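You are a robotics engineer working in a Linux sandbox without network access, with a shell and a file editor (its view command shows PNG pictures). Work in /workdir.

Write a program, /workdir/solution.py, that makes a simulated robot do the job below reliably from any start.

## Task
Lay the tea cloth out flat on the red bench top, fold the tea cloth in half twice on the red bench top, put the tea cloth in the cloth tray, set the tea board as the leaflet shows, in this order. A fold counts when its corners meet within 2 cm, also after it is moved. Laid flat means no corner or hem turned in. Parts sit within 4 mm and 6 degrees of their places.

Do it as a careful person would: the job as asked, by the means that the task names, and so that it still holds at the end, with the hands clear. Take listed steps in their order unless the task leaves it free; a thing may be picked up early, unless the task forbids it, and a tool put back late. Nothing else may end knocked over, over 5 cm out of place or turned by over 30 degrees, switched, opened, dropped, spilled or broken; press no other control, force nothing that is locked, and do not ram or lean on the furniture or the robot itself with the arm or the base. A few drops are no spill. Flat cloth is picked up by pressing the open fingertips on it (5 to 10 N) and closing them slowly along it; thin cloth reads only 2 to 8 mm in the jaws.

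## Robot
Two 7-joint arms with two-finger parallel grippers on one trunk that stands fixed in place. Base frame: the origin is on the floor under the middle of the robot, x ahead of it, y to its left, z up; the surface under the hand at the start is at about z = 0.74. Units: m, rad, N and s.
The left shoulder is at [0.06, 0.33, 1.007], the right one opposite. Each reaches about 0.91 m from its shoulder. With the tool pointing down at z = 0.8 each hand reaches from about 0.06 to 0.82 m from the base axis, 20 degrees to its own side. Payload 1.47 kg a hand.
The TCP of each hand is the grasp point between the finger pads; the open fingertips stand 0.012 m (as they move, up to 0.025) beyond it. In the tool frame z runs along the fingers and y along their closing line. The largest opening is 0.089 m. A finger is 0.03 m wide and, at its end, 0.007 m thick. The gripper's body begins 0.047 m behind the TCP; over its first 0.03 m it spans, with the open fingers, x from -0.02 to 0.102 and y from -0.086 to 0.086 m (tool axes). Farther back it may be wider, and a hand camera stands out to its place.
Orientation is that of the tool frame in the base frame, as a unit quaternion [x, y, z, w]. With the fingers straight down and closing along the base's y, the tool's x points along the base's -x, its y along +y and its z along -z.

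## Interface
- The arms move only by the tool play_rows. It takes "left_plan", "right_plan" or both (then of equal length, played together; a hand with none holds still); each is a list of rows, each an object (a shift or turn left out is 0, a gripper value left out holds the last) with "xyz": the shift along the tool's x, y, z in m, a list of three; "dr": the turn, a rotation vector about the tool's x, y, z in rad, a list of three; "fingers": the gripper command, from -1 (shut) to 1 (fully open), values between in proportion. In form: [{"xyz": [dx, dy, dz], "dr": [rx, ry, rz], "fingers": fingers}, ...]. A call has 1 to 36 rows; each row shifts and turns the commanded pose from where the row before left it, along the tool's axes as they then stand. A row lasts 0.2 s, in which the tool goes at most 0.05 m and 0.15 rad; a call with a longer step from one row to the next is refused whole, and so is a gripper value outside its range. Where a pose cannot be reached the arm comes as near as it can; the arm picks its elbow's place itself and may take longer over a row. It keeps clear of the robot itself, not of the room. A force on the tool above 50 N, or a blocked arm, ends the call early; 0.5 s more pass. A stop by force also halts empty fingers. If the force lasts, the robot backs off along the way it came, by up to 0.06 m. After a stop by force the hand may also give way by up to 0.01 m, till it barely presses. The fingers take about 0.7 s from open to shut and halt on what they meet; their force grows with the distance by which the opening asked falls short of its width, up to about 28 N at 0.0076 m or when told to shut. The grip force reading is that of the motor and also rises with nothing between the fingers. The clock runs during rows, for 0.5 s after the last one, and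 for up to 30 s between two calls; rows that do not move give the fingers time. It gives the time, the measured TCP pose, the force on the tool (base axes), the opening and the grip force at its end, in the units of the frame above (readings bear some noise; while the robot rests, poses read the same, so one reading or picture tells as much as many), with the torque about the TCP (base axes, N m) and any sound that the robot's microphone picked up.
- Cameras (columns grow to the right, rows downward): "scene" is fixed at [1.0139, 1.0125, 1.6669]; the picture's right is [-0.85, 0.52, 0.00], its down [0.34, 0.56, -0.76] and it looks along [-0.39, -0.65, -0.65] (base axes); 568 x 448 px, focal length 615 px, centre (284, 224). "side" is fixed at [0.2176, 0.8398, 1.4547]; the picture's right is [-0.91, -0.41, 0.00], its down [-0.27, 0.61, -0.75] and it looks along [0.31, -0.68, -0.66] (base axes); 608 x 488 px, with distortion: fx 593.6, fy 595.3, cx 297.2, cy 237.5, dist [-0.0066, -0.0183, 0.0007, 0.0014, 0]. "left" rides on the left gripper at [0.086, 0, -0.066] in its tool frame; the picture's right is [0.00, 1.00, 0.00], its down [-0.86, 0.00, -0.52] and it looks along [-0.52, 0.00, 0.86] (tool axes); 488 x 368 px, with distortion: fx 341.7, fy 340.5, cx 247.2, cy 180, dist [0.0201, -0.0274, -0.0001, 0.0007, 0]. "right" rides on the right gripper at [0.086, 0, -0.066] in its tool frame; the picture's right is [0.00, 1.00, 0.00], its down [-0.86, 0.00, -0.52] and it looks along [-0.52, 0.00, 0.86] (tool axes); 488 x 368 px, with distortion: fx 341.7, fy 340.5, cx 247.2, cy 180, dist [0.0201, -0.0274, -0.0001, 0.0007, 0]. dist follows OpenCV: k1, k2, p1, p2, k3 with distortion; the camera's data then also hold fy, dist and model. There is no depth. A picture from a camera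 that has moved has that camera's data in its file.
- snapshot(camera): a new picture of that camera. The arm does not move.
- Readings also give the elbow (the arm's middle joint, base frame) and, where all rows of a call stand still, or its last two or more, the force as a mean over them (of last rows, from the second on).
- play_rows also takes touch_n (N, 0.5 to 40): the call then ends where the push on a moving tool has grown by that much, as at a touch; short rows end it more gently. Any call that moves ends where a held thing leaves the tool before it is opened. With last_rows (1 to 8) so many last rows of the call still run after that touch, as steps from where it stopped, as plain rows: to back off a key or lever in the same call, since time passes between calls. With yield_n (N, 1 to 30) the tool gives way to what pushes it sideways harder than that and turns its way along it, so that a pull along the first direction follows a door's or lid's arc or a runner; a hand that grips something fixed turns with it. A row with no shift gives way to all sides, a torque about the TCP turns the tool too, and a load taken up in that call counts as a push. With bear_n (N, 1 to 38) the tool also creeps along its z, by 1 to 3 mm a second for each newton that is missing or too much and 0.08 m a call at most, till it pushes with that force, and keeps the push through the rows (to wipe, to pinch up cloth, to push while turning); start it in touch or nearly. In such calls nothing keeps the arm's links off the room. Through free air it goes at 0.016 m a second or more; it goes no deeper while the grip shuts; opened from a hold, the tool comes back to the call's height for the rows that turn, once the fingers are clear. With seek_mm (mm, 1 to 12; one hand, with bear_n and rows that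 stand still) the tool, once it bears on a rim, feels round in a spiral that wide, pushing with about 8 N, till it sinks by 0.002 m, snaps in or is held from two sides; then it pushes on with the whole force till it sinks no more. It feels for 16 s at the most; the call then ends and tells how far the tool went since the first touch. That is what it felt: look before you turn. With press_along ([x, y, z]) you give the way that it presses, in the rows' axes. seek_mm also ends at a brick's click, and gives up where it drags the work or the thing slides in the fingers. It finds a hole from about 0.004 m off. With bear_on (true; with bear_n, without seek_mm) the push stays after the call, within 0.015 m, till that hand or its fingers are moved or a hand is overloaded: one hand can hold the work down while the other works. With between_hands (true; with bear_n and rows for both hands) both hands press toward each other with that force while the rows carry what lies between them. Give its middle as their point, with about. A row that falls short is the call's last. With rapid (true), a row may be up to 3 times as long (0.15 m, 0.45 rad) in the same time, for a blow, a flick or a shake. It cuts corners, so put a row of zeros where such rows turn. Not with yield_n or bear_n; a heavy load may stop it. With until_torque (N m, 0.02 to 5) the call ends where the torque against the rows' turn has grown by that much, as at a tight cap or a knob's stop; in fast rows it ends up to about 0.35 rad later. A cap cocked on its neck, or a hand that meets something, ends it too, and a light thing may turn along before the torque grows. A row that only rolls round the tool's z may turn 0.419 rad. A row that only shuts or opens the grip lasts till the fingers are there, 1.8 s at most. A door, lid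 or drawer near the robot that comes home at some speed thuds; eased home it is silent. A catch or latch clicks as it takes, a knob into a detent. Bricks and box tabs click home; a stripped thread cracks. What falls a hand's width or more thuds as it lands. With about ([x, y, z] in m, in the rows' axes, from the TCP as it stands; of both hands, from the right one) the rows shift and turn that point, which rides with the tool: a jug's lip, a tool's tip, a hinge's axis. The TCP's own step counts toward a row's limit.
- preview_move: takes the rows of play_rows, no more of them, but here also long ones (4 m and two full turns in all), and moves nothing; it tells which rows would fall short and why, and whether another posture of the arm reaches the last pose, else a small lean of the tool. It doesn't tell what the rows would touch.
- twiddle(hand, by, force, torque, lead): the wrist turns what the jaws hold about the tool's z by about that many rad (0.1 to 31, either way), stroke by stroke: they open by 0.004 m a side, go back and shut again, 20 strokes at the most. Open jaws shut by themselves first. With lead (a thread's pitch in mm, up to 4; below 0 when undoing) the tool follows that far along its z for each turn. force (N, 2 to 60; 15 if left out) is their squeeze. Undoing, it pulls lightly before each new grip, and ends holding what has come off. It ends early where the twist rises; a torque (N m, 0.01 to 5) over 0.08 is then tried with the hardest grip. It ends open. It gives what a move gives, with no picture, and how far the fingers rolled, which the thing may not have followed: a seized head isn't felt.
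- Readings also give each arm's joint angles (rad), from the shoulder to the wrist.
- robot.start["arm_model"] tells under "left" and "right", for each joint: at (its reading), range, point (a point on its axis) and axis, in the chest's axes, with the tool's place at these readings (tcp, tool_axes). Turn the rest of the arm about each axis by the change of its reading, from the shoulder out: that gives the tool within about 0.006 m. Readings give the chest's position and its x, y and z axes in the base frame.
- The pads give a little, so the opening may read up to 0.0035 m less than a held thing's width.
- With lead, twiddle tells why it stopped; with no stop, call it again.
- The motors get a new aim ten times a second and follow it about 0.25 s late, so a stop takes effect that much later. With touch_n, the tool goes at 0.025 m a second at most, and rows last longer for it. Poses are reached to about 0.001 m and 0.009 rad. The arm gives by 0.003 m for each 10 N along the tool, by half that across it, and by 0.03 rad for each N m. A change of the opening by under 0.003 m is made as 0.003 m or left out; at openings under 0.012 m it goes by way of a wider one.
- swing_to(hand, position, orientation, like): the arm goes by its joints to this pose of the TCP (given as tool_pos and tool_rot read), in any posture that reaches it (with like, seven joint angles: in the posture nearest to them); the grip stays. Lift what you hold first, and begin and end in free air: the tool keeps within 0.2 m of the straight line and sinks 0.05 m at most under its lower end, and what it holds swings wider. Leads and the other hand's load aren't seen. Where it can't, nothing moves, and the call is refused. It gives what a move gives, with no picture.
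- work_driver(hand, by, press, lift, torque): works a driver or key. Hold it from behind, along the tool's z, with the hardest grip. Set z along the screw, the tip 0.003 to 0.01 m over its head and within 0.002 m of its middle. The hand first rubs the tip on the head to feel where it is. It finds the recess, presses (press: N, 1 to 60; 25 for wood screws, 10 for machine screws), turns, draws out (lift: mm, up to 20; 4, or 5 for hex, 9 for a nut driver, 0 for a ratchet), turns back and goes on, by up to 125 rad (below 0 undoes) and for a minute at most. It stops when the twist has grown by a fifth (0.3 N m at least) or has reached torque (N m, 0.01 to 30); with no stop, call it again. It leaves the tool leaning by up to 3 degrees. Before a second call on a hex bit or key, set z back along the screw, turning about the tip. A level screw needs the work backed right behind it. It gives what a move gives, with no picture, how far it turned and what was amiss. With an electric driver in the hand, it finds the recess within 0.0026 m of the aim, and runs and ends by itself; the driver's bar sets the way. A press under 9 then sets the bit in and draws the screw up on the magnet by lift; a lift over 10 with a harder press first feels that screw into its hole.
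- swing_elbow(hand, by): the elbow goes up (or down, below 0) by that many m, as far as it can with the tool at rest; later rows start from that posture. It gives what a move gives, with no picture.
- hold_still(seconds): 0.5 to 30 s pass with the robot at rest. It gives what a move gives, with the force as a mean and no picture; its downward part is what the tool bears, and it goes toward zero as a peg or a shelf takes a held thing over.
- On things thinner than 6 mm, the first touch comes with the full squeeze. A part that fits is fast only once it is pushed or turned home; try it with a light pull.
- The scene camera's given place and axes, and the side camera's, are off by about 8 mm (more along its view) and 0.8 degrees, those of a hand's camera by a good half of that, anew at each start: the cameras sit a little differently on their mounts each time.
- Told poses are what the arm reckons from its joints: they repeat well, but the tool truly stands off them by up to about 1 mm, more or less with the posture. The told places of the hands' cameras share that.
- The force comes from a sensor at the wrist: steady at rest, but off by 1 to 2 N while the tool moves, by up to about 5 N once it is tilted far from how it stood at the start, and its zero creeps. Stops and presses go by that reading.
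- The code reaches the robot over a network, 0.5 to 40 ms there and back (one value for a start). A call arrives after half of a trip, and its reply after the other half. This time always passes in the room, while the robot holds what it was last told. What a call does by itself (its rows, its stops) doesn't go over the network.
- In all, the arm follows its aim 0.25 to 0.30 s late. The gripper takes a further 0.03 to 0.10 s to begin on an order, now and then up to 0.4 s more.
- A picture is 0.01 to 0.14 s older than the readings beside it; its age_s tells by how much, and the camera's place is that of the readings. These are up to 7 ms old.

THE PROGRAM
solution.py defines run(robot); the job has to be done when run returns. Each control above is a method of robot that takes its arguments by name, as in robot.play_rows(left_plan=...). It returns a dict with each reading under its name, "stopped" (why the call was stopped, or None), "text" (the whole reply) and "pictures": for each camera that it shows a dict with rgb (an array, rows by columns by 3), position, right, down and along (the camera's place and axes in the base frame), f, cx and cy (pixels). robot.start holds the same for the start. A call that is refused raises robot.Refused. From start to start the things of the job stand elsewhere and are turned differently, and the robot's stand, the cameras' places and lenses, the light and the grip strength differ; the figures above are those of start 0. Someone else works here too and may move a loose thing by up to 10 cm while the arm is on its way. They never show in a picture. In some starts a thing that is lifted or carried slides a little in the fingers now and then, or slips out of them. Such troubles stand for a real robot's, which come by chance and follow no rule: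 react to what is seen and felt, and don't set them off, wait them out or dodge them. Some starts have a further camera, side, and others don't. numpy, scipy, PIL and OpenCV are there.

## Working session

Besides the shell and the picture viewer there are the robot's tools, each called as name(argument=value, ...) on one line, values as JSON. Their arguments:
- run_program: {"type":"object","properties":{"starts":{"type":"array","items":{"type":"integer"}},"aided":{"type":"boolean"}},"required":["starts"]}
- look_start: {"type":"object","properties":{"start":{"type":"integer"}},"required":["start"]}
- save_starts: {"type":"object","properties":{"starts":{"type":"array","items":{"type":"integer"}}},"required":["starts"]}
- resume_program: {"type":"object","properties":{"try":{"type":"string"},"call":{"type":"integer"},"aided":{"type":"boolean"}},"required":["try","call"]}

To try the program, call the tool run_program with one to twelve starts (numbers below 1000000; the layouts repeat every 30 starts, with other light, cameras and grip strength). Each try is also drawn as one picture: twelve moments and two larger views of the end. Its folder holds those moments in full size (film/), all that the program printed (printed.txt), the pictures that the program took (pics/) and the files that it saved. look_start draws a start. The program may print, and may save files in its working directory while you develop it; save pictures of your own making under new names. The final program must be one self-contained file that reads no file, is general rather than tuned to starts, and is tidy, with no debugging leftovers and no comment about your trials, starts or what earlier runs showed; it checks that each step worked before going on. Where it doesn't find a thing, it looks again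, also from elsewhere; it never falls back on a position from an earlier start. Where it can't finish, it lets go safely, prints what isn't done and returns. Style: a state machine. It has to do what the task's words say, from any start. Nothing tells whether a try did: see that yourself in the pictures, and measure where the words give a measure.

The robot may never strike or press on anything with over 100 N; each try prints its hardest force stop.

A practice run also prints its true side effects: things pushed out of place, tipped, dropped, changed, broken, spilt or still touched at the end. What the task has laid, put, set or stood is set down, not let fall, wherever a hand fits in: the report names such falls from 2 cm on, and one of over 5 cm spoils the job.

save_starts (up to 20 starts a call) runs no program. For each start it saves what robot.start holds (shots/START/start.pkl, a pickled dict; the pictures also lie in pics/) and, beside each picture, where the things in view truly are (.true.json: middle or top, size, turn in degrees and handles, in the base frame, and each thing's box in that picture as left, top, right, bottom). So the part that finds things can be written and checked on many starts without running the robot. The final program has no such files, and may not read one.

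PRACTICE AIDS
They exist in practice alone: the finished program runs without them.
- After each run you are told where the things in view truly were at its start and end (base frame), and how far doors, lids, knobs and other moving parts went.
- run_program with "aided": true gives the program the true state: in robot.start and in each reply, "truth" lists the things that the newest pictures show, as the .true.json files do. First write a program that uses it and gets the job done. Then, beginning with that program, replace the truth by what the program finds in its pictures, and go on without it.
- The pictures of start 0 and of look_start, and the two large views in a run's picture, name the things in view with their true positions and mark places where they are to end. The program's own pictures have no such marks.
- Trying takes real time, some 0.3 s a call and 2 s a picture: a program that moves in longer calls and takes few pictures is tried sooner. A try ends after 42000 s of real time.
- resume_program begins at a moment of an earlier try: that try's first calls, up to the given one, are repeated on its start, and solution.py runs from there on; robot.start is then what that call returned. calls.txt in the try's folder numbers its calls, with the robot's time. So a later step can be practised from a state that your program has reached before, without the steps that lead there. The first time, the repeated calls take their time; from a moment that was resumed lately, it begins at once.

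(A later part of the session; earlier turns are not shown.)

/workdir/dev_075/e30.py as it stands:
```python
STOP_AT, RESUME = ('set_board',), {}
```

```bash
cd /workdir && cat dev/x_dbg.py dev/e30.py dev/e32.py
```

```text
NAME = {'tasting cup': 'cup', 'brewing pot': 'pot', 'tea strainer': 'strainer', 'pot lid': 'lid', 'leaf caddy': 'caddy'}
def dbg(f, *args): return f(*args)
def save_o(im):
    save_o.n += 1; cv2.imwrite('o%02d.png' % save_o.n, im)
save_o.n = 0
def cl(a):
    t = truth(a.shot, 'tea cloth')
    if t: log('   cloth', np.array(t[0]['own_corners']).tolist(), 'open', t[0]['lies_open'], 'top', t[0]['top_z'])
    return np.array(t[0]['own_corners']) if t else None
def st(a, tag, hs=HANDS):
    l = a.last
    log('  ', tag, *[f"| {h[0]} {a.tip(h)} w{l[h+'_width']}" for h in hs], (l['stopped'] or '')[:20])
def scene(a):
    a.shot = a.robot.snapshot(camera='scene'); return cl(a)
def true_part(a, kind, at):
    T = [t for t in a.shot.get('truth', []) if NAME.get(t['name']) == kind.name]
    return min(T, key=lambda t: norm(np.array(t['centre'][:2]) - at)) if T else None
def part_error(a, part, tag, fresh=False):
    if fresh: save_o(a.view('left' if a.pose('left')[2] < 1 else 'right').rgb[..., ::-1])
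    t = true_part(a, part.kind, part.at)
    if not fresh and (not t or norm(part.at - t['centre'][:2]) < 0.002): return
    log(' ', part.kind.name, part.at, tag, t and (np.round(1000 * (part.at - t['centre'][:2]), 1), t['tilt'], t['foot_top_z']), 't', a.last['time'])
def held_error(a, part, at):
    v = a.view('left'); t = true_part(a, part.kind, at); save_o(v.rgb[..., ::-1])
    pickle.dump((v.__dict__, part.kind.name, at, a.pose('left'), a.shot.get('truth')), open('held%02d.pkl' % save_o.n, 'wb'))
    log('   held', t and (np.round(1000 * (t['centre'][:2] - at), 1), t['tilt'], t['foot_top_z']), 'q', np.round(a.last['left_joint angles'], 1))
def show_sight(self, v, s, G):
    a = self.arms; t = truth(a.shot, 'tea cloth'); C = np.array(t[0]['own_corners']) if t else None
    pickle.dump((v.__dict__, G.low, t), open('sight%02d.pkl' % (save_o.n + 1), 'wb'))
    im = v.plan(G, BENCH_Z + 0.002)[0][::-1, ::-1, ::-1].copy()
    def px(p): return tuple(np.round(np.array(G.shape) - 1 - (p[:2] - G.low) / G.cell).astype(int)[::-1].tolist())
    for k in s.corners:
        for e, l in k.hems: cv2.line(im, px(k.at), px(k.at + e * l), (0, 255, 0) if k.skew < 0.22 else (255, 128, 0), 1)
    if C is not None:
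        for k, q in enumerate(C): cv2.circle(im, px(q), 4, (0, 255, 255), 1); cv2.putText(im, str(k), px(q + 0.005), 0, 0.5, (0, 255, 255), 1)
        t = truth(a.shot, 'tea cloth')[0]
        cv2.putText(im, 'open %.2f top %.3f A %.2f' % (t['lies_open'], t['top_z'], s.area / .295 ** 2), (5, 390), 0, 0.6, (0, 255, 255), 1)
    mm = lambda x: np.round(1000 * np.asarray(x)).astype(int)
    save_o(im); log('  o%d' % save_o.n, 'sides', mm(s.sides), 'area %.3f' % (s.area / .295 ** 2), 'cuts', mm(s.cuts), 'dent', mm(s.dent()), 'true', C is not None and (t['lies_open'], mm(norm(C - np.roll(C, 1, 0))), mm(norm(C[:2] - C[2:]))))
    if C is not None and norm(C - C[0]).max() < 0.08: spread(a, '     ')
def check_tip(self, views, tip):
    a = self.arms; t = truth(a.shot, 'tea cloth'); C = np.array(t[0]['own_corners']) if t else None
    check_tip.n += 1
    pickle.dump(([(v.__dict__, p) for v, p in views], tip, C, self.bench.zone), open('tip%d.pkl' % check_tip.n, 'wb'))
    if C is None or tip is None: return tip
    p = views[-1][1]; C = (C - hung_at(p, np.zeros(3))) @ Rot.from_euler('z', p[3]).as_matrix(); c = C[np.argmin(norm(C - tip))]; log('tip', tip, 'err', tip - c, 'depths', np.sort(-C[:, 2]))
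    return tip
check_tip.n = 0
def pick_pairs(self, sight, pairs):
    t = truth(self.arms.shot, 'tea cloth') if hasattr(self.arms, 'shot') else None
    if not t: return pairs
    C = np.array(t[0]['own_corners'])[:, :2]
    if FIRST_PAIR and not pick_pairs.__dict__.get('n'):
        pick_pairs.n = 1; want = FIRST_PAIR[START % len(FIRST_PAIR)]
        pair = [min(sight.corners, key=lambda c: norm(c.at - C[k])) for k in want]
        if all(norm(c.at - C[k]) < 0.035 for c, k in zip(pair, want)): pairs = [tuple(pair)] + pairs
    log('pairs', [['%d/%d' % (np.argmin(norm(C - c.at)), 1000 * norm(C - c.at).min()) for c in p] for p in pairs])
    return pairs
FIRST_PAIR = None
def variant():
    f = '/workdir/dev/variant.txt'; n = int(open(f).read())
    if 'runs' in os.getcwd(): open(f, 'w').write(str(n + 1))
    log('variant', n); return n
def spread(a, tag=''):
    t = truth(a.shot, 'tea cloth')
    if not t: return log(tag, 'not seen')
    C = np.array(t[0]['own_corners']); D = C[:, None] - C[None]
    log(tag, 'max2d %.0f max3d %.0f' % (1000 * norm(D[..., :2]).max(), 1000 * norm(D).max()), np.round(1000 * (C - [*C.mean(0)[:2], .74])).astype(int).tolist(), 'top', t[0]['top_z'])
def side_shot(a, h, tag=''):
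    v = a.view(h); spread(a, tag); save_o(cv2.resize(v.rgb[:300, 60:428, ::-1], (400, 326)))
def top_shot(a, h, p, tag='', d=0.3):
    a.move({h: view_pose(above(p, 0), d, PI, hand=h)}, width=OPEN); v = a.view(h); spread(a, tag)
    G = Grid(np.asarray(p) - 0.13, np.asarray(p) + 0.13, 0.0008); im = v.plan(G, BENCH_Z + 0.005)[0][::-1, ::-1, ::-1].copy()
    for t in truth(a.shot, 'tea cloth'):
        for k, q in enumerate(np.array(t['own_corners'])):
            q = v.ground(v.project(q), BENCH_Z + 0.005); px = tuple(np.round(np.array(G.shape) - 1 - (q[:2] - G.low) / G.cell).astype(int)[::-1].tolist())
            cv2.circle(im, px, 2, (0, 255, 255), -1); cv2.putText(im, str(k), (px[0] + 3, px[1] - 3), 0, 0.4, (0, 255, 255), 1)
    save_o(im); return v
def scene_spread(a, tag):
    a.shot = a.robot.snapshot(camera='scene'); spread(a, tag)
def trouble_log(job, e):
    a = job.arms; log('TROUBLE', e, a.pose('left')[:3], a.pose('right')[:3], 'call', a.robot.n)
    if not isinstance(e, Trouble):
        import traceback; log(traceback.format_exc()[-700:])
def save_board(P, v):
    pickle.dump((v.__dict__, tuple(P.bench.board), P.arms.shot.get('truth')), open('board%02d.pkl' % len(P.bench.seated), 'wb'))
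def corner_shots(job, sight, tag):
    a = job.arms; t = truth(a.shot, 'tea cloth')
    if not t or not CORNER_SHOTS: return
    C = np.array(t[0]['own_corners']); c = sight.quad[np.argmin(norm(sight.quad - C.mean(0)[:2]))]; out = []
    for turn in (0, 0.6, -0.6):
        yaw = angle_of(sight.centre - c) + turn; p = view_pose(above(c, 0.008), 0.17, yaw, -0.2 if turn else 0.3)
        if in_reach('left', p) and job.bench.gaps([p], OPEN)[0] > 0.02:
            a.move({'left': [a.pose('left') * [1, 1, 0, 1, 1, 1] + [0, 0, 1, 0, 0, 0], p * [1, 1, 0, 1, 1, 1] + [0, 0, 1, 0, 0, 0], p]}); v = a.view('left'); out.append((v.__dict__, truth(a.shot, 'tea cloth')))
    a.move({'left': a.pose('left') * [1, 1, 0, 1, 1, 1] + [0, 0, 1.03, 0, 0, 0]})
    pickle.dump((out, sight.quad, C), open('corner_%s%02d.pkl' % (tag, save_o.n), 'wb'))
class Counted:
    """Counts the calls, so that the log names resume points."""
    def __init__(self, robot): self.robot, self.start, self.Refused, self.n = robot, robot.start, robot.Refused, 0
    def __getattr__(self, name):
        def call(**k):
            self.n += 1
            r = getattr(self.robot, name)(**k)
            if 'right_elbow' in r and r['right_elbow'][1] < -0.47: log('ELBOW', self.n, np.array(r['right_elbow']), np.array(r['right_joint angles'][:3]), np.array(r['right_tool_pos']))
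            return r
        return call
def flat_state(x):
    if isinstance(x, Part): return ('Part', x.kind.name, x.at, x.base)
    if isinstance(x, Box): return ('Box',) + tuple(x)
    if isinstance(x, list): return [flat_state(y) for y in x]
    if isinstance(x, dict): return {SEATS.index(k): flat_state(y) for k, y in x.items()}
    return x
def full_state(x):
    if isinstance(x, list): return [full_state(y) for y in x]
    if isinstance(x, dict): return {SEATS[k]: full_state(y) for k, y in x.items()}
    if isinstance(x, tuple) and x[0] == 'Part': return Part([k for k in KINDS if k.name == x[1]][0], *x[2:])
    if isinstance(x, tuple) and x[0] == 'Box': return Box(*x[1:])
    return x
def enter(job, state):
    import time
    a = job.arms; log('>', state, 'call', a.robot.n, 't', a.last['time'], 'wall', int(time.time() - enter.t0))
    keep = {k: v for k, v in job.__dict__.items() if isinstance(v, (str, int, float, np.ndarray, dict))}
    pickle.dump((state, a.robot.n, a.mounts, a.rest, {k: flat_state(v) for k, v in job.bench.__dict__.items() if k != 'arms'}, keep), open('state%.1f.pkl' % a.last['time'], 'wb'))
    if state in STOP_AT or a.last['time'] - enter.__dict__.setdefault('s0', a.last['time']) > CAP: raise SystemExit
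import time, glob
enter.t0 = time.time()
def restore(job, state):
    t = job.arms.last['time']
    if t < 1: return state
    F = sorted(glob.glob('/workdir/runs/*_start%d/state*.pkl' % START), key=lambda f: (round(abs(float(f.split('state')[-1][:-4]) - t), 1), f))
    state, job.arms.robot.n, job.arms.mounts, job.arms.rest, B, keep = pickle.load(open(F[0], 'rb')); log('restored', F[0], t)
    job.bench.__dict__.update({k: full_state(v) for k, v in B.items()}); job.__dict__.update(keep); job.tries = Counter(take_up=1); job.lately = Counter(); job.bench.seated = job.bench.seated or {}
    return RESUME.get(state, state)
def run(robot):
    try: Job(Counted(robot)).work()
    except SystemExit: pass
    except Exception:
        import traceback; log(traceback.format_exc()[-900:])
STOP_AT, RESUME, CAP, CORNER_SHOTS = (), {}, 1100, False
FIRST_PAIR = [(2, 3), (2, 3), (3, 0), (3, 0)]
STOP_AT, RESUME, CAP, CORNER_SHOTS = (), {}, 1100, False
def side_view(a, h, p, yaw, d=0.22, tilt=-0.5):
    a.move({h: view_pose(p, d, yaw, tilt)}, width=OPEN); v = a.view(h); im = v.rgb[..., ::-1].copy()
    for t in truth(a.shot, 'tea cloth'):
        log('   corners', t['own_corners'])
        for k, q in enumerate(np.array(t['own_corners'])): cv2.circle(im, tuple(int(x) for x in v.project(q)), 2, (0, 255, 255), -1)
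    save_o(im[::-1, ::-1][100:, 44:444].copy())
def corner(job, k):
    a, S = job.arms, job.spreader
    s = S.look('left', job.cloth_at, 0.53)
    C = np.array(truth(a.shot, 'tea cloth')[0]['own_corners'])[:, :2]
    c = s.quad[np.argmin(norm(s.quad - C[k]))]
    return s, c, unit(s.centre - c)
def experiment(job):
    a, S = job.arms, job.spreader
    s, c, inward = corner(job, 3); a.park(['left']); S.smooth(s)
    s, c, inward = corner(job, 3); a.park(['left'])
    way = unit(inward + [0.8, 0]); place = c + 0.33 * inward
    S.drag({'right': [tips_at('right', place + d * way, 0.003, PI) for d in (0, 0.04, 0.08)]}, 0.014)
    s, c, inward = corner(job, 3)
    place = c + 0.06 * inward; yaw = S.grip_yaw('left', place, inward)
    S.drag({'left': [tips_at('left', place + d * inward, 0.003, yaw) for d in (0, 0.025, 0.05)]}, 0.0)
    s, c, inward = corner(job, 3); a.park(['left']); S.smooth(s)
    corner(job, 3)
def run(robot):
    try:
        job = Job(Counted(robot)); restore(job, 'wake'); experiment(job)
    except Exception:
        import traceback; log(traceback.format_exc()[-900:])
```

```bash
cd /workdir && cat dev/m_parts.py; cat dev/mock3.py; cat dev/seq.sh dev/pics.sh dev/hems.py
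```

```text
# The place of a part on the board: its recess, the level of its foot, and that of the rim it passes.
Seat = namedtuple("Seat", "kind recess base rim")
SEATS = (Seat(POT, 0, 0.012, BOARD_TOP), Seat(STRAINER, 0, 0.0375, 0.074), Seat(LID, 0, 0.07, 0.0825),
         Seat(CADDY, 1, 0.012, BOARD_TOP), *(Seat(CUP, recess, 0.012, BOARD_TOP) for recess in (2, 3, 4, 5)))
LEANS = (0, 0.15, -0.15, 0.3, -0.3, 0.45, -0.45, 0.6)


def grip_pose(kind, at, base, yaw, lean):
    """The pose that holds an upright part. The hand leans about its closing line, away from the camera's side."""
    height = base + kind.grip + tip_length(kind.width) * np.cos(lean) + 0.013 * abs(np.sin(lean)) * (kind.height - kind.grip < 0.015)
    pose = np.r_[above(at, height), yaw, -lean * heading(yaw)]
    pose[:2] -= np.clip(height - base - kind.height + 0.004, 0, None) * np.tan(lean) * -heading(yaw)
    return pose


def in_reach(hand, pose):
    return 0.18 < wrist_distance(hand, pose) < 0.636 and abs(twist(hand, pose, pose[3])) < 2.45


class Parts:
    """Moves the parts of the tea set."""

    def __init__(self, arms, bench):
        self.arms, self.bench = arms, bench

    def best_pose(self, hand, poses, width, skip):
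        """The cost and the pose of the best of those poses that are in reach and have room."""
        other = {OTHER[hand]: self.arms.rest[OTHER[hand]]}
        poses = [pose for pose in poses if in_reach(hand, pose) and arm_gap({hand: pose, **other}) > 0.03]
        if not poses:
            return np.inf, None
        gaps = self.bench.gaps(poses, width, skip)
        strain = np.array([abs(twist(hand, pose, pose[3])) for pose in poses])
        costs = np.where(gaps > 0.001, 100 * np.maximum(0.018 - gaps, 0) + 0.05 * strain + np.maximum(strain - 2, 0), np.inf)
        return costs.min(), poses[np.argmin(costs)]

    def holding(self, hand, part, at, base, lean, play):
        """The best pose to hold a part at a place, with the jaws wider than it by some play."""
        poses = [grip_pose(part.kind, at, base, easy_yaw(hand, at) + turn, lean) for turn in np.linspace(-2.4, 2.4, 25)]
        return self.best_pose(hand, poses, part.kind.width + play, [part])

    def plan(self, hand, part, at, base, play):
        """The cost, lean and both end poses of a carry."""
        best = (np.inf, 0, None, None)
        for lean in LEANS:
            if 2 * abs(lean) < best[0]:
                (first, start), (second, end) = (self.holding(hand, part, *place, lean, room)
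                                                 for place, room in (((part.at, part.base), 0.02), ((at, base), play)))
                best = min(best, (first + second + 2 * abs(lean), lean, start, end), key=lambda option: option[0])
        return best

    def route(self, hand, end, shape, margin, floor, skip=(), lean=None):
        """The lowest short way to a pose that clears all things. With a lean, it keeps a part upright."""
        start = self.arms.pose(hand)
        ends = np.array([start, end])
        ends[:, 3] = [twist(hand, pose, pose[3]) for pose in ends]
        middle, length = ends[:, :2].mean(0), norm(ends[1, :2] - ends[0, :2])
        side = across(unit(ends[1, :2] - ends[0, :2]))
        share = np.linspace(0, 1, 4 + int(length / 0.015))[:, None]
        best = (np.inf, None)
        for bow in sorted(np.arange(-0.3, 0.31, 0.03), key=abs):
            for skew in (1, 0.5, 2):
                poses = ends[0] + share * (ends[1] - ends[0])
                poses[:, :2] += bow * side * np.sin(PI * share ** skew)
                cost = norm(np.diff(poses[:, :2], axis=0)).sum()
                if cost >= best[0] or abs(bow) > length:
                    continue
                poses[:, 3] += [easy_yaw(hand, pose) for pose in poses]
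                if lean is not None:
                    poses[:, 4:] = [-lean * heading(yaw) for yaw in poses[:, 3]]
                    poses[:, 2] = floor
                centres = placed(poses, shape)
                distances, heights = self.bench.surroundings(centres, skip)
                room = shape[:, 3:] + margin * (heights < 0.125)
                over = (shape[:, 3:] + max(margin, 0.01)) * np.sqrt(np.maximum(1 - (distances.clip(0) / room) ** 2, 0))
                lifts = np.where(distances < room, BENCH_Z + heights + over - centres[..., 2:], 0)
                lifts = ndimage.maximum_filter1d(lifts.max((1, 2)).clip(0), 3)
                poses[:, 2] += lifts
                cost += 15 * lifts.max() + 15 * lifts.mean() + 5 * np.maximum(0.33 - reach(hand, poses), 0).mean()
                cost += 2 * np.mean(self.bench.inset(poses) < 0.03) * (lean is not None)
                if cost < best[0] and all(in_reach(hand, pose) for pose in poses[1:-1:2]):
                    best = (cost, poses)
        if best[1] is None:
            raise Trouble("the %s hand has no free way" % hand)
        return best[1]

    def retire(self, hand):
        arms = self.arms
        if norm(arms.pose(hand)[:3] - arms.rest[hand][:3]) > 0.03:
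            arms.move({hand: [*self.route(hand, arms.rest[hand], hand_shape(OPEN), 0.02, 0)[2:-1:2], arms.rest[hand]]})
        arms.park([hand])

    def travel(self, hand, pose, width):
        """Takes an empty hand to a pose, with the other one out of the way."""
        self.retire(OTHER[hand])
        self.arms.move({hand: [*self.route(hand, pose, hand_shape(OPEN), 0.02, 0)[2:-1:2], pose]}, width=width)

    def inspect(self, hand, at, base, yaw):
        """Looks at a place from near by. Returns the parts that show."""
        options = [(abs(turn) + 10 * (distance - 0.2), view_pose(above(at, base + 0.04), distance, yaw + turn, 0.35, hand))
                   for distance in (0.2, 0.26, 0.34) for turn in np.arange(-2.4, 2.5, 0.6)]
        for _, pose in sorted(options, key=lambda option: option[0]):
            if in_reach(hand, pose) and self.bench.gaps([pose], OPEN)[0] > 0.03:
                self.travel(hand, pose, OPEN)
                return find_parts(self.arms.view(hand), base)
        raise Trouble("the %s hand cannot look at a part" % hand)

    def locate(self, hand, part, yaw):
        """Finds the place of a part anew from near by, if need be from several sides."""
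        for turn in (0, 1.2, -1.2, 0):
            seen = [other.at for other in self.inspect(hand, part.at, part.base, yaw + turn)
                    if other.kind is part.kind and norm(other.at - part.at) < 0.03]
            if seen:
                moved, part.at = norm(seen[0] - part.at), seen[0]
                if moved < 0.015:
                    return
        raise Trouble("the %s is not where it was" % part.kind.name)

    def take(self, hand, part, at, base, play):
        """Takes a part for a carry. Returns the lean and the pose at the carry's end."""
        arms, kind = self.arms, part.kind
        start = self.plan(hand, part, at, base, play)[2]
        self.locate(hand, part, easy_yaw(hand, part.at) if start is None else start[3])
        _, lean, start, end = self.plan(hand, part, at, base, play)
        if start is None:
            raise Trouble("the %s cannot be taken" % kind.name)
        dbg(part_error, arms, part, "seen lean %.2f twists %.1f %.1f" % (lean, twist(hand, start, start[3]), twist(hand, end, end[3])))
        over = start + [0, 0, kind.height - kind.grip + 0.015, 0, 0, 0]
        self.travel(hand, over + [0, 0, 0.04, 0, 0, 0], kind.width + 0.02)
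        if arms.move({hand: [over, start]}, step=0.005, touch_n=6):
            arms.shift([hand], [0, 0, 0.07], rapid=False)
            raise Trouble("the hand met something over the " + kind.name)
        arms.grip([hand], 0)
        if abs(arms.width(hand) - kind.width + 0.001) > 0.005:
            dbg(log, "width", arms.width(hand))
            self.let_go(hand, kind.width + 0.02)
            raise Trouble("the grip on the %s is not right" % kind.name)
        return lean, end

    def let_go(self, hand, width):
        self.arms.grip([hand], width)
        self.arms.shift([hand], [0, 0, 0.05], step=0.025, rapid=False)

    def carry(self, hand, part, lean, end, rim, skip=()):
        """Carries a part low over the bench till it hangs over the rim of its place."""
        arms, kind = self.arms, part.kind
        start = arms.pose(hand)
        shape = hand_shape(kind.width)
        bottom = above(part.at, part.base + 0.004) - start[:3] + np.c_[(kind.radius - 0.004) * FAN[::4], np.zeros(8)]
        shape = np.vstack([shape, np.c_[bottom @ rotation(start), np.full(8, 0.004)]])
        floor = start[2] - part.base + 0.01
        margin = np.clip(self.bench.gaps([start, end], kind.width, [part, *skip]).min() - 0.004, 0.002, 0.01)
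        poses = self.route(hand, end, shape, margin, floor, [part, *skip], lean)
        hover = np.r_[end[:2], floor + rim - 0.002, end[3:]]
        poses[-1, 2] = max(poses[-1, 2], hover[2])
        dbg(log, "   carry", len(poses), "top %.3f" % (poses[:, 2].max() - floor), "w", arms.width(hand), "lean", lean, "gap %.3f" % margin, poses[np.argmax(poses[:, 2])][:4], end[:4])
        arms.move({hand: [*poses, hover]}, step=0.02)

    def lower(self, hand, pose):
        """Lowers a part till it bears on something. Returns how far above the pose that is."""
        arms = self.arms
        for _ in range(2):
            arms.move({hand: np.r_[pose[:2], arms.pose(hand)[2] - 0.001, pose[3:]]}, step=0.005, touch_n=4)
        dbg(log, "   hover", (arms.pose(hand) - pose)[:2] * 1000)
        arms.move({hand: pose - [0, 0, 0.025, 0, 0, 0]}, step=0.003, touch_n=4)
        return arms.pose(hand)[2] - pose[2]

    @contextmanager
    def holding_on(self, hand, kind):
        """Lets go of a part after a carry; if that went wrong, it is first lowered where it hangs."""
        try:
            yield
        except Trouble:
            dbg(log, "   CARRY FAILED", self.arms.width(hand), self.arms.pose(hand), self.arms.last["time"])
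            if self.arms.width(hand) > kind.width - 0.008:
                self.arms.shift([hand], [0, 0, BENCH_Z + 0.02 - self.arms.pose(hand)[2]], step=0.004, touch_n=4)
            raise
        finally:
            self.let_go(hand, kind.width + 0.009)

    def relay(self, hand, part, at):
        """Stands a part at another place of the bench."""
        lean, end = self.take(hand, part, at, 0.0, 0.02)
        with self.holding_on(hand, part.kind):
            self.carry(hand, part, lean, end, 0.0)
            self.lower(hand, end)
        part.at, part.base = at, 0.0

    def seat(self, part, seat):
        """Sets a part into its place on the board, or else stands it back where it was."""
        arms, bench = self.arms, self.bench
        at = bench.place_of(seat)
        lean, end = self.take("left", part, at, seat.base, 0.008)
        start = arms.pose("left")
        with self.holding_on("left", part.kind):
            self.carry("left", part, lean, end, seat.rim)
            short = self.lower("left", end)
            dbg(log, "   SEAT", part.kind.name, "dz %.4f" % short, (arms.pose("left")[:2] - end[:2]) * 1000)
            if short > 0.003:
                arms.play({"left": [{}] * 3}, bear_n=8, seek_mm=4, press_along=(rotation(end).T @ [0, 0, -1]).tolist())
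                short = arms.pose("left")[2] - end[2]
                dbg(log, "   SEEK dz %.4f" % short, (arms.pose("left")[:2] - end[:2]) * 1000)
            if short > 0.003:
                arms.shift(["left"], [0, 0, seat.rim + 0.008 - seat.base], step=0.01)
                self.carry("left", Part(part.kind, at, seat.rim + 0.008), lean, start, 0.0, [part])
                self.lower("left", start)
        if abs(short + 0.002) > 0.005:
            raise Trouble("the %s does not go into its place" % part.kind.name)
        part.at, part.base = at, seat.base
        bench.loose.remove(part)
        bench.seated[seat] = part

    def review_board(self):
        """Looks where the board is, whether the parts on it are in their places, and whether others stand on it."""
        bench = self.bench
        self.travel("left", bench.board_pose(0.36), OPEN)
        view = self.arms.view("left")
        bench.take_board(fit_board([view], bench.board, self.arms.mounts["left"], False)[0])
        dbg(save_board, self, view)
        for recess in {seat.recess for seat in bench.seated}:
            seat = max((seat for seat in bench.seated if seat.recess == recess), key=lambda seat: seat.base)
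            at = bench.place_of(seat)
            looks = chain([find_parts(view, seat.base)], (self.inspect("left", at, seat.base, easy_yaw("left", at) + turn) for turn in (0, 1.5, -1.5)))
            if not any(part.kind is seat.kind and norm(part.at - at) < 0.005 for parts in looks for part in parts):
                print("the %s is not in its place" % seat.kind.name)
                dbg(log, "NOT IN PLACE", seat.kind.name, seat.recess)
                del bench.seated[seat]
        return view

    def strays(self, view, seat):
        """The parts for a seat that stand on the board without having been set there."""
        bench = self.bench
        parts = [part for part in find_parts(view, seat.base) if norm(part.at - bench.place_of(seat)) < 0.008]
        parts += [part for part in find_parts(view, BOARD_TOP) if bench.board.distance(part.at) < 0
                  and all(norm(part.at - other.at) > 0.025 for other in parts + list(bench.seated.values()))]
        return [part for part in parts if part.kind is seat.kind]

    def move_aside(self, part, cost):
        """Stands a part at the free place with the least cost, by the hand that does it best, if one can."""
        bench = self.bench
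        places = MAP.points()[::4, ::4].reshape(-1, 2)
        places = places[bench.inset(places) > 0.05]
        distances, heights = bench.surroundings(places, [part])
        room = (distances - np.where(heights > 0.066, 0.05, 0)).min(-1)
        costs = np.where(room > 0.05, cost(places) + 5 * np.maximum(0.07 - room, 0), np.inf)
        best = (np.inf, None, None)
        for hand in HANDS:
            if any(np.isfinite(self.holding(hand, part, part.at, part.base, lean, 0.02)[0]) for lean in LEANS):
                own = np.where(abs(reach(hand, places) - 0.485) < 0.215, costs, np.inf)
                for index in np.argsort(own)[:120:8]:
                    if own[index] < best[0]:
                        effort = self.plan(hand, part, places[index], 0.0, 0.02)[0] + 20 * max(0.3 - reach(hand, part.at), 0)
                        best = min(best, (own[index] + effort, hand, places[index]), key=lambda option: option[0])
                        if np.isfinite(effort):
                            break
        if best[1] is None:
            return False
        dbg(log, "relay", part.kind.name, best[1], part.at, best[2])
        self.relay(best[1], part, best[2])
        return True

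    def bring_near(self, part, seat):
        """Hands a part on along the bench if the left hand cannot take it to the board. Returns whether it did."""
        if 0.28 < reach("left", part.at) < 0.7 and np.isfinite(self.plan("left", part, self.bench.place_of(seat), seat.base, 0.008)[0]):
            return False
        if not self.move_aside(part, lambda places: norm(places - part.at) + 10 * np.maximum(abs(reach("left", places) - 0.48) - 0.14, 0)
                               + 10 * np.maximum(self.arms.rest["right"][1] + 0.33 - places[:, 1], 0) + (norm(places - part.at) < 0.05)):
            raise Trouble("the %s is out of reach" % part.kind.name)
        return True
"""kinematic mock of the whole job with real survey data and a drawn cloth: catches exceptions, hand gaps and reach"""
import sys,pickle,os,time,inspect; sys.path.insert(0,'/workdir'); sys.path.insert(0,'/workdir/dev')
os.makedirs('/tmp/mock',exist_ok=True)
import numpy as np,cv2
start=pickle.load(open('/workdir/shots/0/start.pkl','rb')); os.chdir('/tmp/mock')
import solution as S
from scipy.spatial.transform import Rotation as Rot
QUIET='-q' in sys.argv
L0=S.log
if QUIET: S.log=lambda *a: L0(*a) if str(a[0]).startswith(('TROUBLE','stow','zone','Trace','SHORT')) or 'Error' in str(a[0]) else None
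def load(path):
    D,T=pickle.load(open(path,'rb')); out=[]
    for tag,h,d,p,tr in D:
        v=S.View.__new__(S.View); v.__dict__.update(d); v.tag=tag; out.append(v)
    return out,T
def stack(): 
    f=sys._getframe(); n=[]
    while f: n.append(f.f_code.co_name); f=f.f_back
    return n
class Robot:
    class Refused(Exception): pass
    def __init__(s): s.start=dict(start); s.r=dict(s.start); s.r['left_joint angles']=s.r['right_joint angles']=[0]*7; s.n=0; s.told=set(); s.hangs=0; s.judged=0
    def rep(s,**k): s.n+=1; return dict(s.r,stopped=None,text='',**k)
    def warn(s,tag,*a):
        key=(tag,[n for n in stack() if n not in ('stack','warn','play_rows','play2','nudge','call','play','move','shift')][0])
        if key not in s.told: s.told.add(key); print('  ',*key,*a)
    def play_rows(s,left_plan=None,right_plan=None,**o):
        assert not(left_plan and right_plan) or len(left_plan)==len(right_plan)
        part='take' in stack()
        if 'lower' in stack() and o.get('touch_n') and abs(np.sum([r['xyz'] for r in left_plan or right_plan],0)[2])>.015:
            h='left' if left_plan else 'right'; s.play2(left_plan,right_plan,part); s.r[h+'_tool_pos']=s.r[h+'_tool_pos']+[0,0,.025]; return dict(s.rep(),stopped='touch')
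        return s.play2(left_plan,right_plan,part)
    def play2(s,left_plan,right_plan,part):
        for i in range(len(left_plan or right_plan)):
            assert i<36
            for h,P in(('left',left_plan),('right',right_plan)):
                if not P: continue
                r=P[i]; R=Rot.from_quat(s.r[h+'_tool_rot']); assert S.norm(r.get('xyz',[0]))<=.0501 and S.norm(r.get('dr',[0]))<=.1501,r
                s.r[h+'_tool_pos']=np.array(s.r[h+'_tool_pos'])+R.apply(r.get('xyz',[0,0,0]))
                s.r[h+'_tool_rot']=(R*Rot.from_rotvec(r.get('dr',[0,0,0]))).as_quat()
                if 'fingers' in r:
                    w=(r['fingers']+1)/2*.089; s.r[h+'_width']=w if w>0 else s.r[h+'_width']-.021 if part else .004 if 'squeeze_edge' in stack() else .0024
            a=S.Arms(s); a.last=s.r; g=S.arm_gap({h:a.pose(h) for h in S.HANDS})
            if g<0.0: s.warn('GAP',round(g,3),a.pose('left'),a.pose('right'))
            for h in S.HANDS:
                p=a.pose(h); d=S.wrist_distance(h,p)
                if d>.655 or d<.15: s.warn('REACH '+h,round(d,3),p)
                if abs(S.twist(h,p,p[3]))>2.8: s.warn('TWIST '+h,round(S.twist(h,p,p[3]),2),p)
                b=Robot.job.bench
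                if b.zone is not None and not part and p[2]<1.0 and not {'carry','let_go','lower','seat','take_up'}&set(stack()):
                    sh=S.hand_shape(s.r[h+'_width']); C=p[:3]+sh[:,:3]@S.rotation(p).T; cl=b.clutter; b.clutter=cl&False; D,H=b.surroundings(C); b.clutter=cl
                    G=np.hypot(np.maximum(D,0),np.maximum(C[:,2:]-.74-H,0))-sh[:,3:]
                    if G.min()<0 and 'stow' not in stack(): s.warn('HIT '+h,round(G.min(),3),'height',H[np.argmin(G.min(0))],p)
        s.r['time']+=.2*(i+1)+.5
        return s.rep()
    def swing_to(s,hand,position,orientation,like=None): s.r[hand+'_tool_pos']=position; s.r[hand+'_tool_rot']=orientation; return s.rep()
    def hold_still(s,seconds): s.r['time']+=seconds; return s.rep()
    def snapshot(s,camera):
        if camera=='scene': return dict(truth=[])
        N=stack(); b=Robot.job.bench
        if not {'look','hanging_tip','find_tray'}&set(N): return dict(pictures={camera:start['pictures'][camera]},truth=[])
        R=Rot.from_quat(s.r[camera+'_tool_rot']).as_matrix(); A=R@S.CAMERA_AXES; o=S.OTHER[camera]
        pic=dict(start['pictures'][camera],right=A[:,0],down=A[:,1],along=A[:,2],position=s.r[camera+'_tool_pos']+R@S.CAMERA_AT)
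        im=np.zeros((368,488,3),np.uint8)+np.uint8([130,60,55]); v=S.View(dict(pic,rgb=im),.089); p=np.array(s.r[o+'_tool_pos']); col=(210,180,150)
        def rect(c,a,b_,yaw=0): return np.c_[c+S.turned(np.array([[a*i,b_*j] for i,j in((1,1),(1,-1),(-1,-1),(-1,1))])/2,yaw),np.full(4,.742)]
        if 'hanging_tip' in N:
            s.hangs+=1; L=.25 if s.hangs<9 else .41; Ro=Rot.from_quat(s.r[o+'_tool_rot']).as_matrix()
            P=p+np.array([[0,0,0],[.02,.01,L],[.05,0,L-.06],[-.05,0,L-.06],[0,.05,L-.06],[0,-.05,L-.06]])@Ro.T
        elif 'find_tray' in N: P=rect(b.tray.centre,.21,.21,b.tray.yaw); col=(160,92,72)
        elif 'judge_tray' in N: P=rect(b.tray.centre,.148,.148)
        elif 'side_corner' in N: P=rect(p[:2]+[.145,-S.SIDE[o]*.145],.29,.29)
        elif 'judge' in N or 'shift_heap' in N:
            s.judged+='judge' in N; P=rect(Robot.job.cloth_at,.15,.15) if s.judged<2 else rect(b.zone,*[(.2,.29),(.27,.29),(.297,.297)][min(s.judged-2,2)],.1)
        elif 'loose_corners' in N: P=rect(b.fold-[.056,0],.146,.297)
        elif 'stow' in N or 'fold' in N: P=rect(b.tray.centre if s.r['left_tool_pos'][1]>b.zone[1]+.2 else Robot.job.cloth_at,.148,.148)
        else: P=rect(b.zone,.295,.295)
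        cv2.fillConvexPoly(im,cv2.convexHull((16*v.project(P)).astype(np.int32)),col,cv2.LINE_AA,4)
        return dict(pictures={camera:dict(pic,rgb=im)},truth=[])
init=S.Job.__init__
def keep(j,r): init(j,r); Robot.job=j
S.Job.__init__=keep; read=S.Bench.read; outline=S.Bench.outline; fp=S.find_parts; S.tip_from_views=lambda V,c: np.array([.01,0,-.25 if Robot.job.tries['hang']<2 else -.39]); S.held_error=S.side_shot=lambda *a:None
for n in [a for a in sys.argv[1:] if a[0]!='-']:
    V,T=load(f'/workdir/runs/071_start{n}/data.pkl'); t0=time.time(); sv=[v for v in V if v.tag=='survey']; print('==',n)
    S.Bench.read=lambda b,views: read(b,sv) if b.zone is None else setattr(b,'clutter',b.clutter&False) if Robot.job.done>2 else setattr(b,'clutter',Robot.clutter.copy()); S.Bench.outline=lambda b,views: outline(b,sv)
    def cal(b):
        B=[v for v in V if v.tag=='board']; Robot.clutter=b.clutter.copy()
        if B: b.board=max((b.board,b.board._replace(yaw=S.wrap(b.board.yaw+S.PI))),key=lambda x:S.recess_darkness(B[0],x).sum())
    S.Bench.calibrate=cal; S.fit_board=lambda v,b,m,c:(b,m); S.save_board=lambda *a:None; S.Parts.strays=lambda *a:[]
    S.find_parts=lambda v,base=0: fp(v,base) if hasattr(v,'tag') else [S.Part(p.kind,p.at) for p in Robot.job.bench.loose+list(Robot.job.bench.seated.values())]
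    r=Robot(); S.run(r); print(n,'calls',r.n,'time %.0f cpu %.0f'%(r.r['time'],time.time()-t0),Robot.job.tries)
#!/bin/bash
# seq.sh PREFIX : compact state sequence of each run
cd /workdir; python3 - $1 <<'Q'
import sys,glob,re
for d in sorted(glob.glob('runs/%s_*'%sys.argv[1])):
    out=[];wall=0;last=None
    for l in open(d+'/log.txt'):
        if l.startswith('>'):
            w=l.split(); wall=w[-1]; s=w[1]
            k={'judge':'','clear':'c','hang':'h','take_up':'UP','open_kite':'K','lay_anew':'A','smooth':'S','draw_hem':'D','slide_heap':'sl','turn_over':'T','set_board':'b','wake':''}.get(s,s)
            if k: out.append(k+('@'+w[3] if s in('fold','stow','turn_over') else ''))
            last=s
        elif l.startswith('TROUBLE'): out.append('!'+('' if 'let_go' in l else '('+' '.join(l.split()[2:5])+')'))
        elif last=='judge' and ' sides ' in l:
            m=re.search(r'(o\d+) .*area +([\d.]+).*true \(?([\w.]+)',l); out.append('[%s %s]'%(m[1],m[3]))
        elif 'max2d' in l and l.startswith('   '): out.append('<'+l.split()[1]+'>')
        elif l.startswith('zone'): out.append(l.strip()[4:].split('parts')[0])
    print(d[-3:],'wall',wall,' '.join(out).replace('c c','cc').replace('c c','cc').replace('h h','hh').replace('h h','hh'))
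Q
#!/bin/bash
# pics.sh cols scale RUN:first-last ... : montage of o*.png
cd /workdir; python3 - "$@" <<'Q'
import sys,glob,os,numpy as np; sys.path.insert(0,'/workdir/dev'); from mont import mont
cols=int(sys.argv[1]); F=[];L=[]
for a in sys.argv[3:]:
    r,n=a.split(':'); p,s=r.split('.'); d=glob.glob('runs/%s_start%s*'%(p,s))[0]; N=[]
    for x in n.split(','):
        x=[int(y) for y in x.split('-')]; N+=range(x[0],x[-1]+1)
    for k in N:
        f=d+'/o%02d.png'%k
        if os.path.exists(f): F.append(f); L.append('%s o%d'%(s,k))
mont(F,'view/a.png',cols,float(sys.argv[2]),L)
Q
import sys,re; sys.path.insert(0,'/workdir/dev'); from lib import *
exec(src())
def judge_sights(pat='runs/07[4-6]_*'):
    for d in sorted(glob.glob(pat)):
        last=None; st=sorted(glob.glob(d+'/state*.pkl'),key=lambda f:float(f.split('state')[-1][:-4]))
        if not os.path.exists(d+'/log.txt') or len(st)<2: continue
        B=pickle.load(open(st[-1],'rb'))[4]
        for l in open(d+'/log.txt'):
            if l.startswith('>'): last=l.split()[1]
            m=re.match(r'\s+o(\d+) sides',l)
            if m and last=='judge' and os.path.exists(d+'/sight%02d.pkl'%int(m[1])): yield d,int(m[1]),B
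def load(d,k,B):
    D,low,t=pickle.load(open(d+'/sight%02d.pkl'%k,'rb'))
    v=View.__new__(View); v.__dict__.update(D); G=Grid(low,low+.6,.0015)
    b=Bench(None); b.__dict__.update({k:(Box(*x[1:]) if isinstance(x,tuple) and x[0]=='Box' else x) for k,x in B.items()})
    b.loose=[Part([k for k in KINDS if k.name==x[1]][0],*x[2:]) for x in B['loose']]
    return v,G,Sight(v,G,b.open_cells(G),.002),(t[0] if t else None)
```

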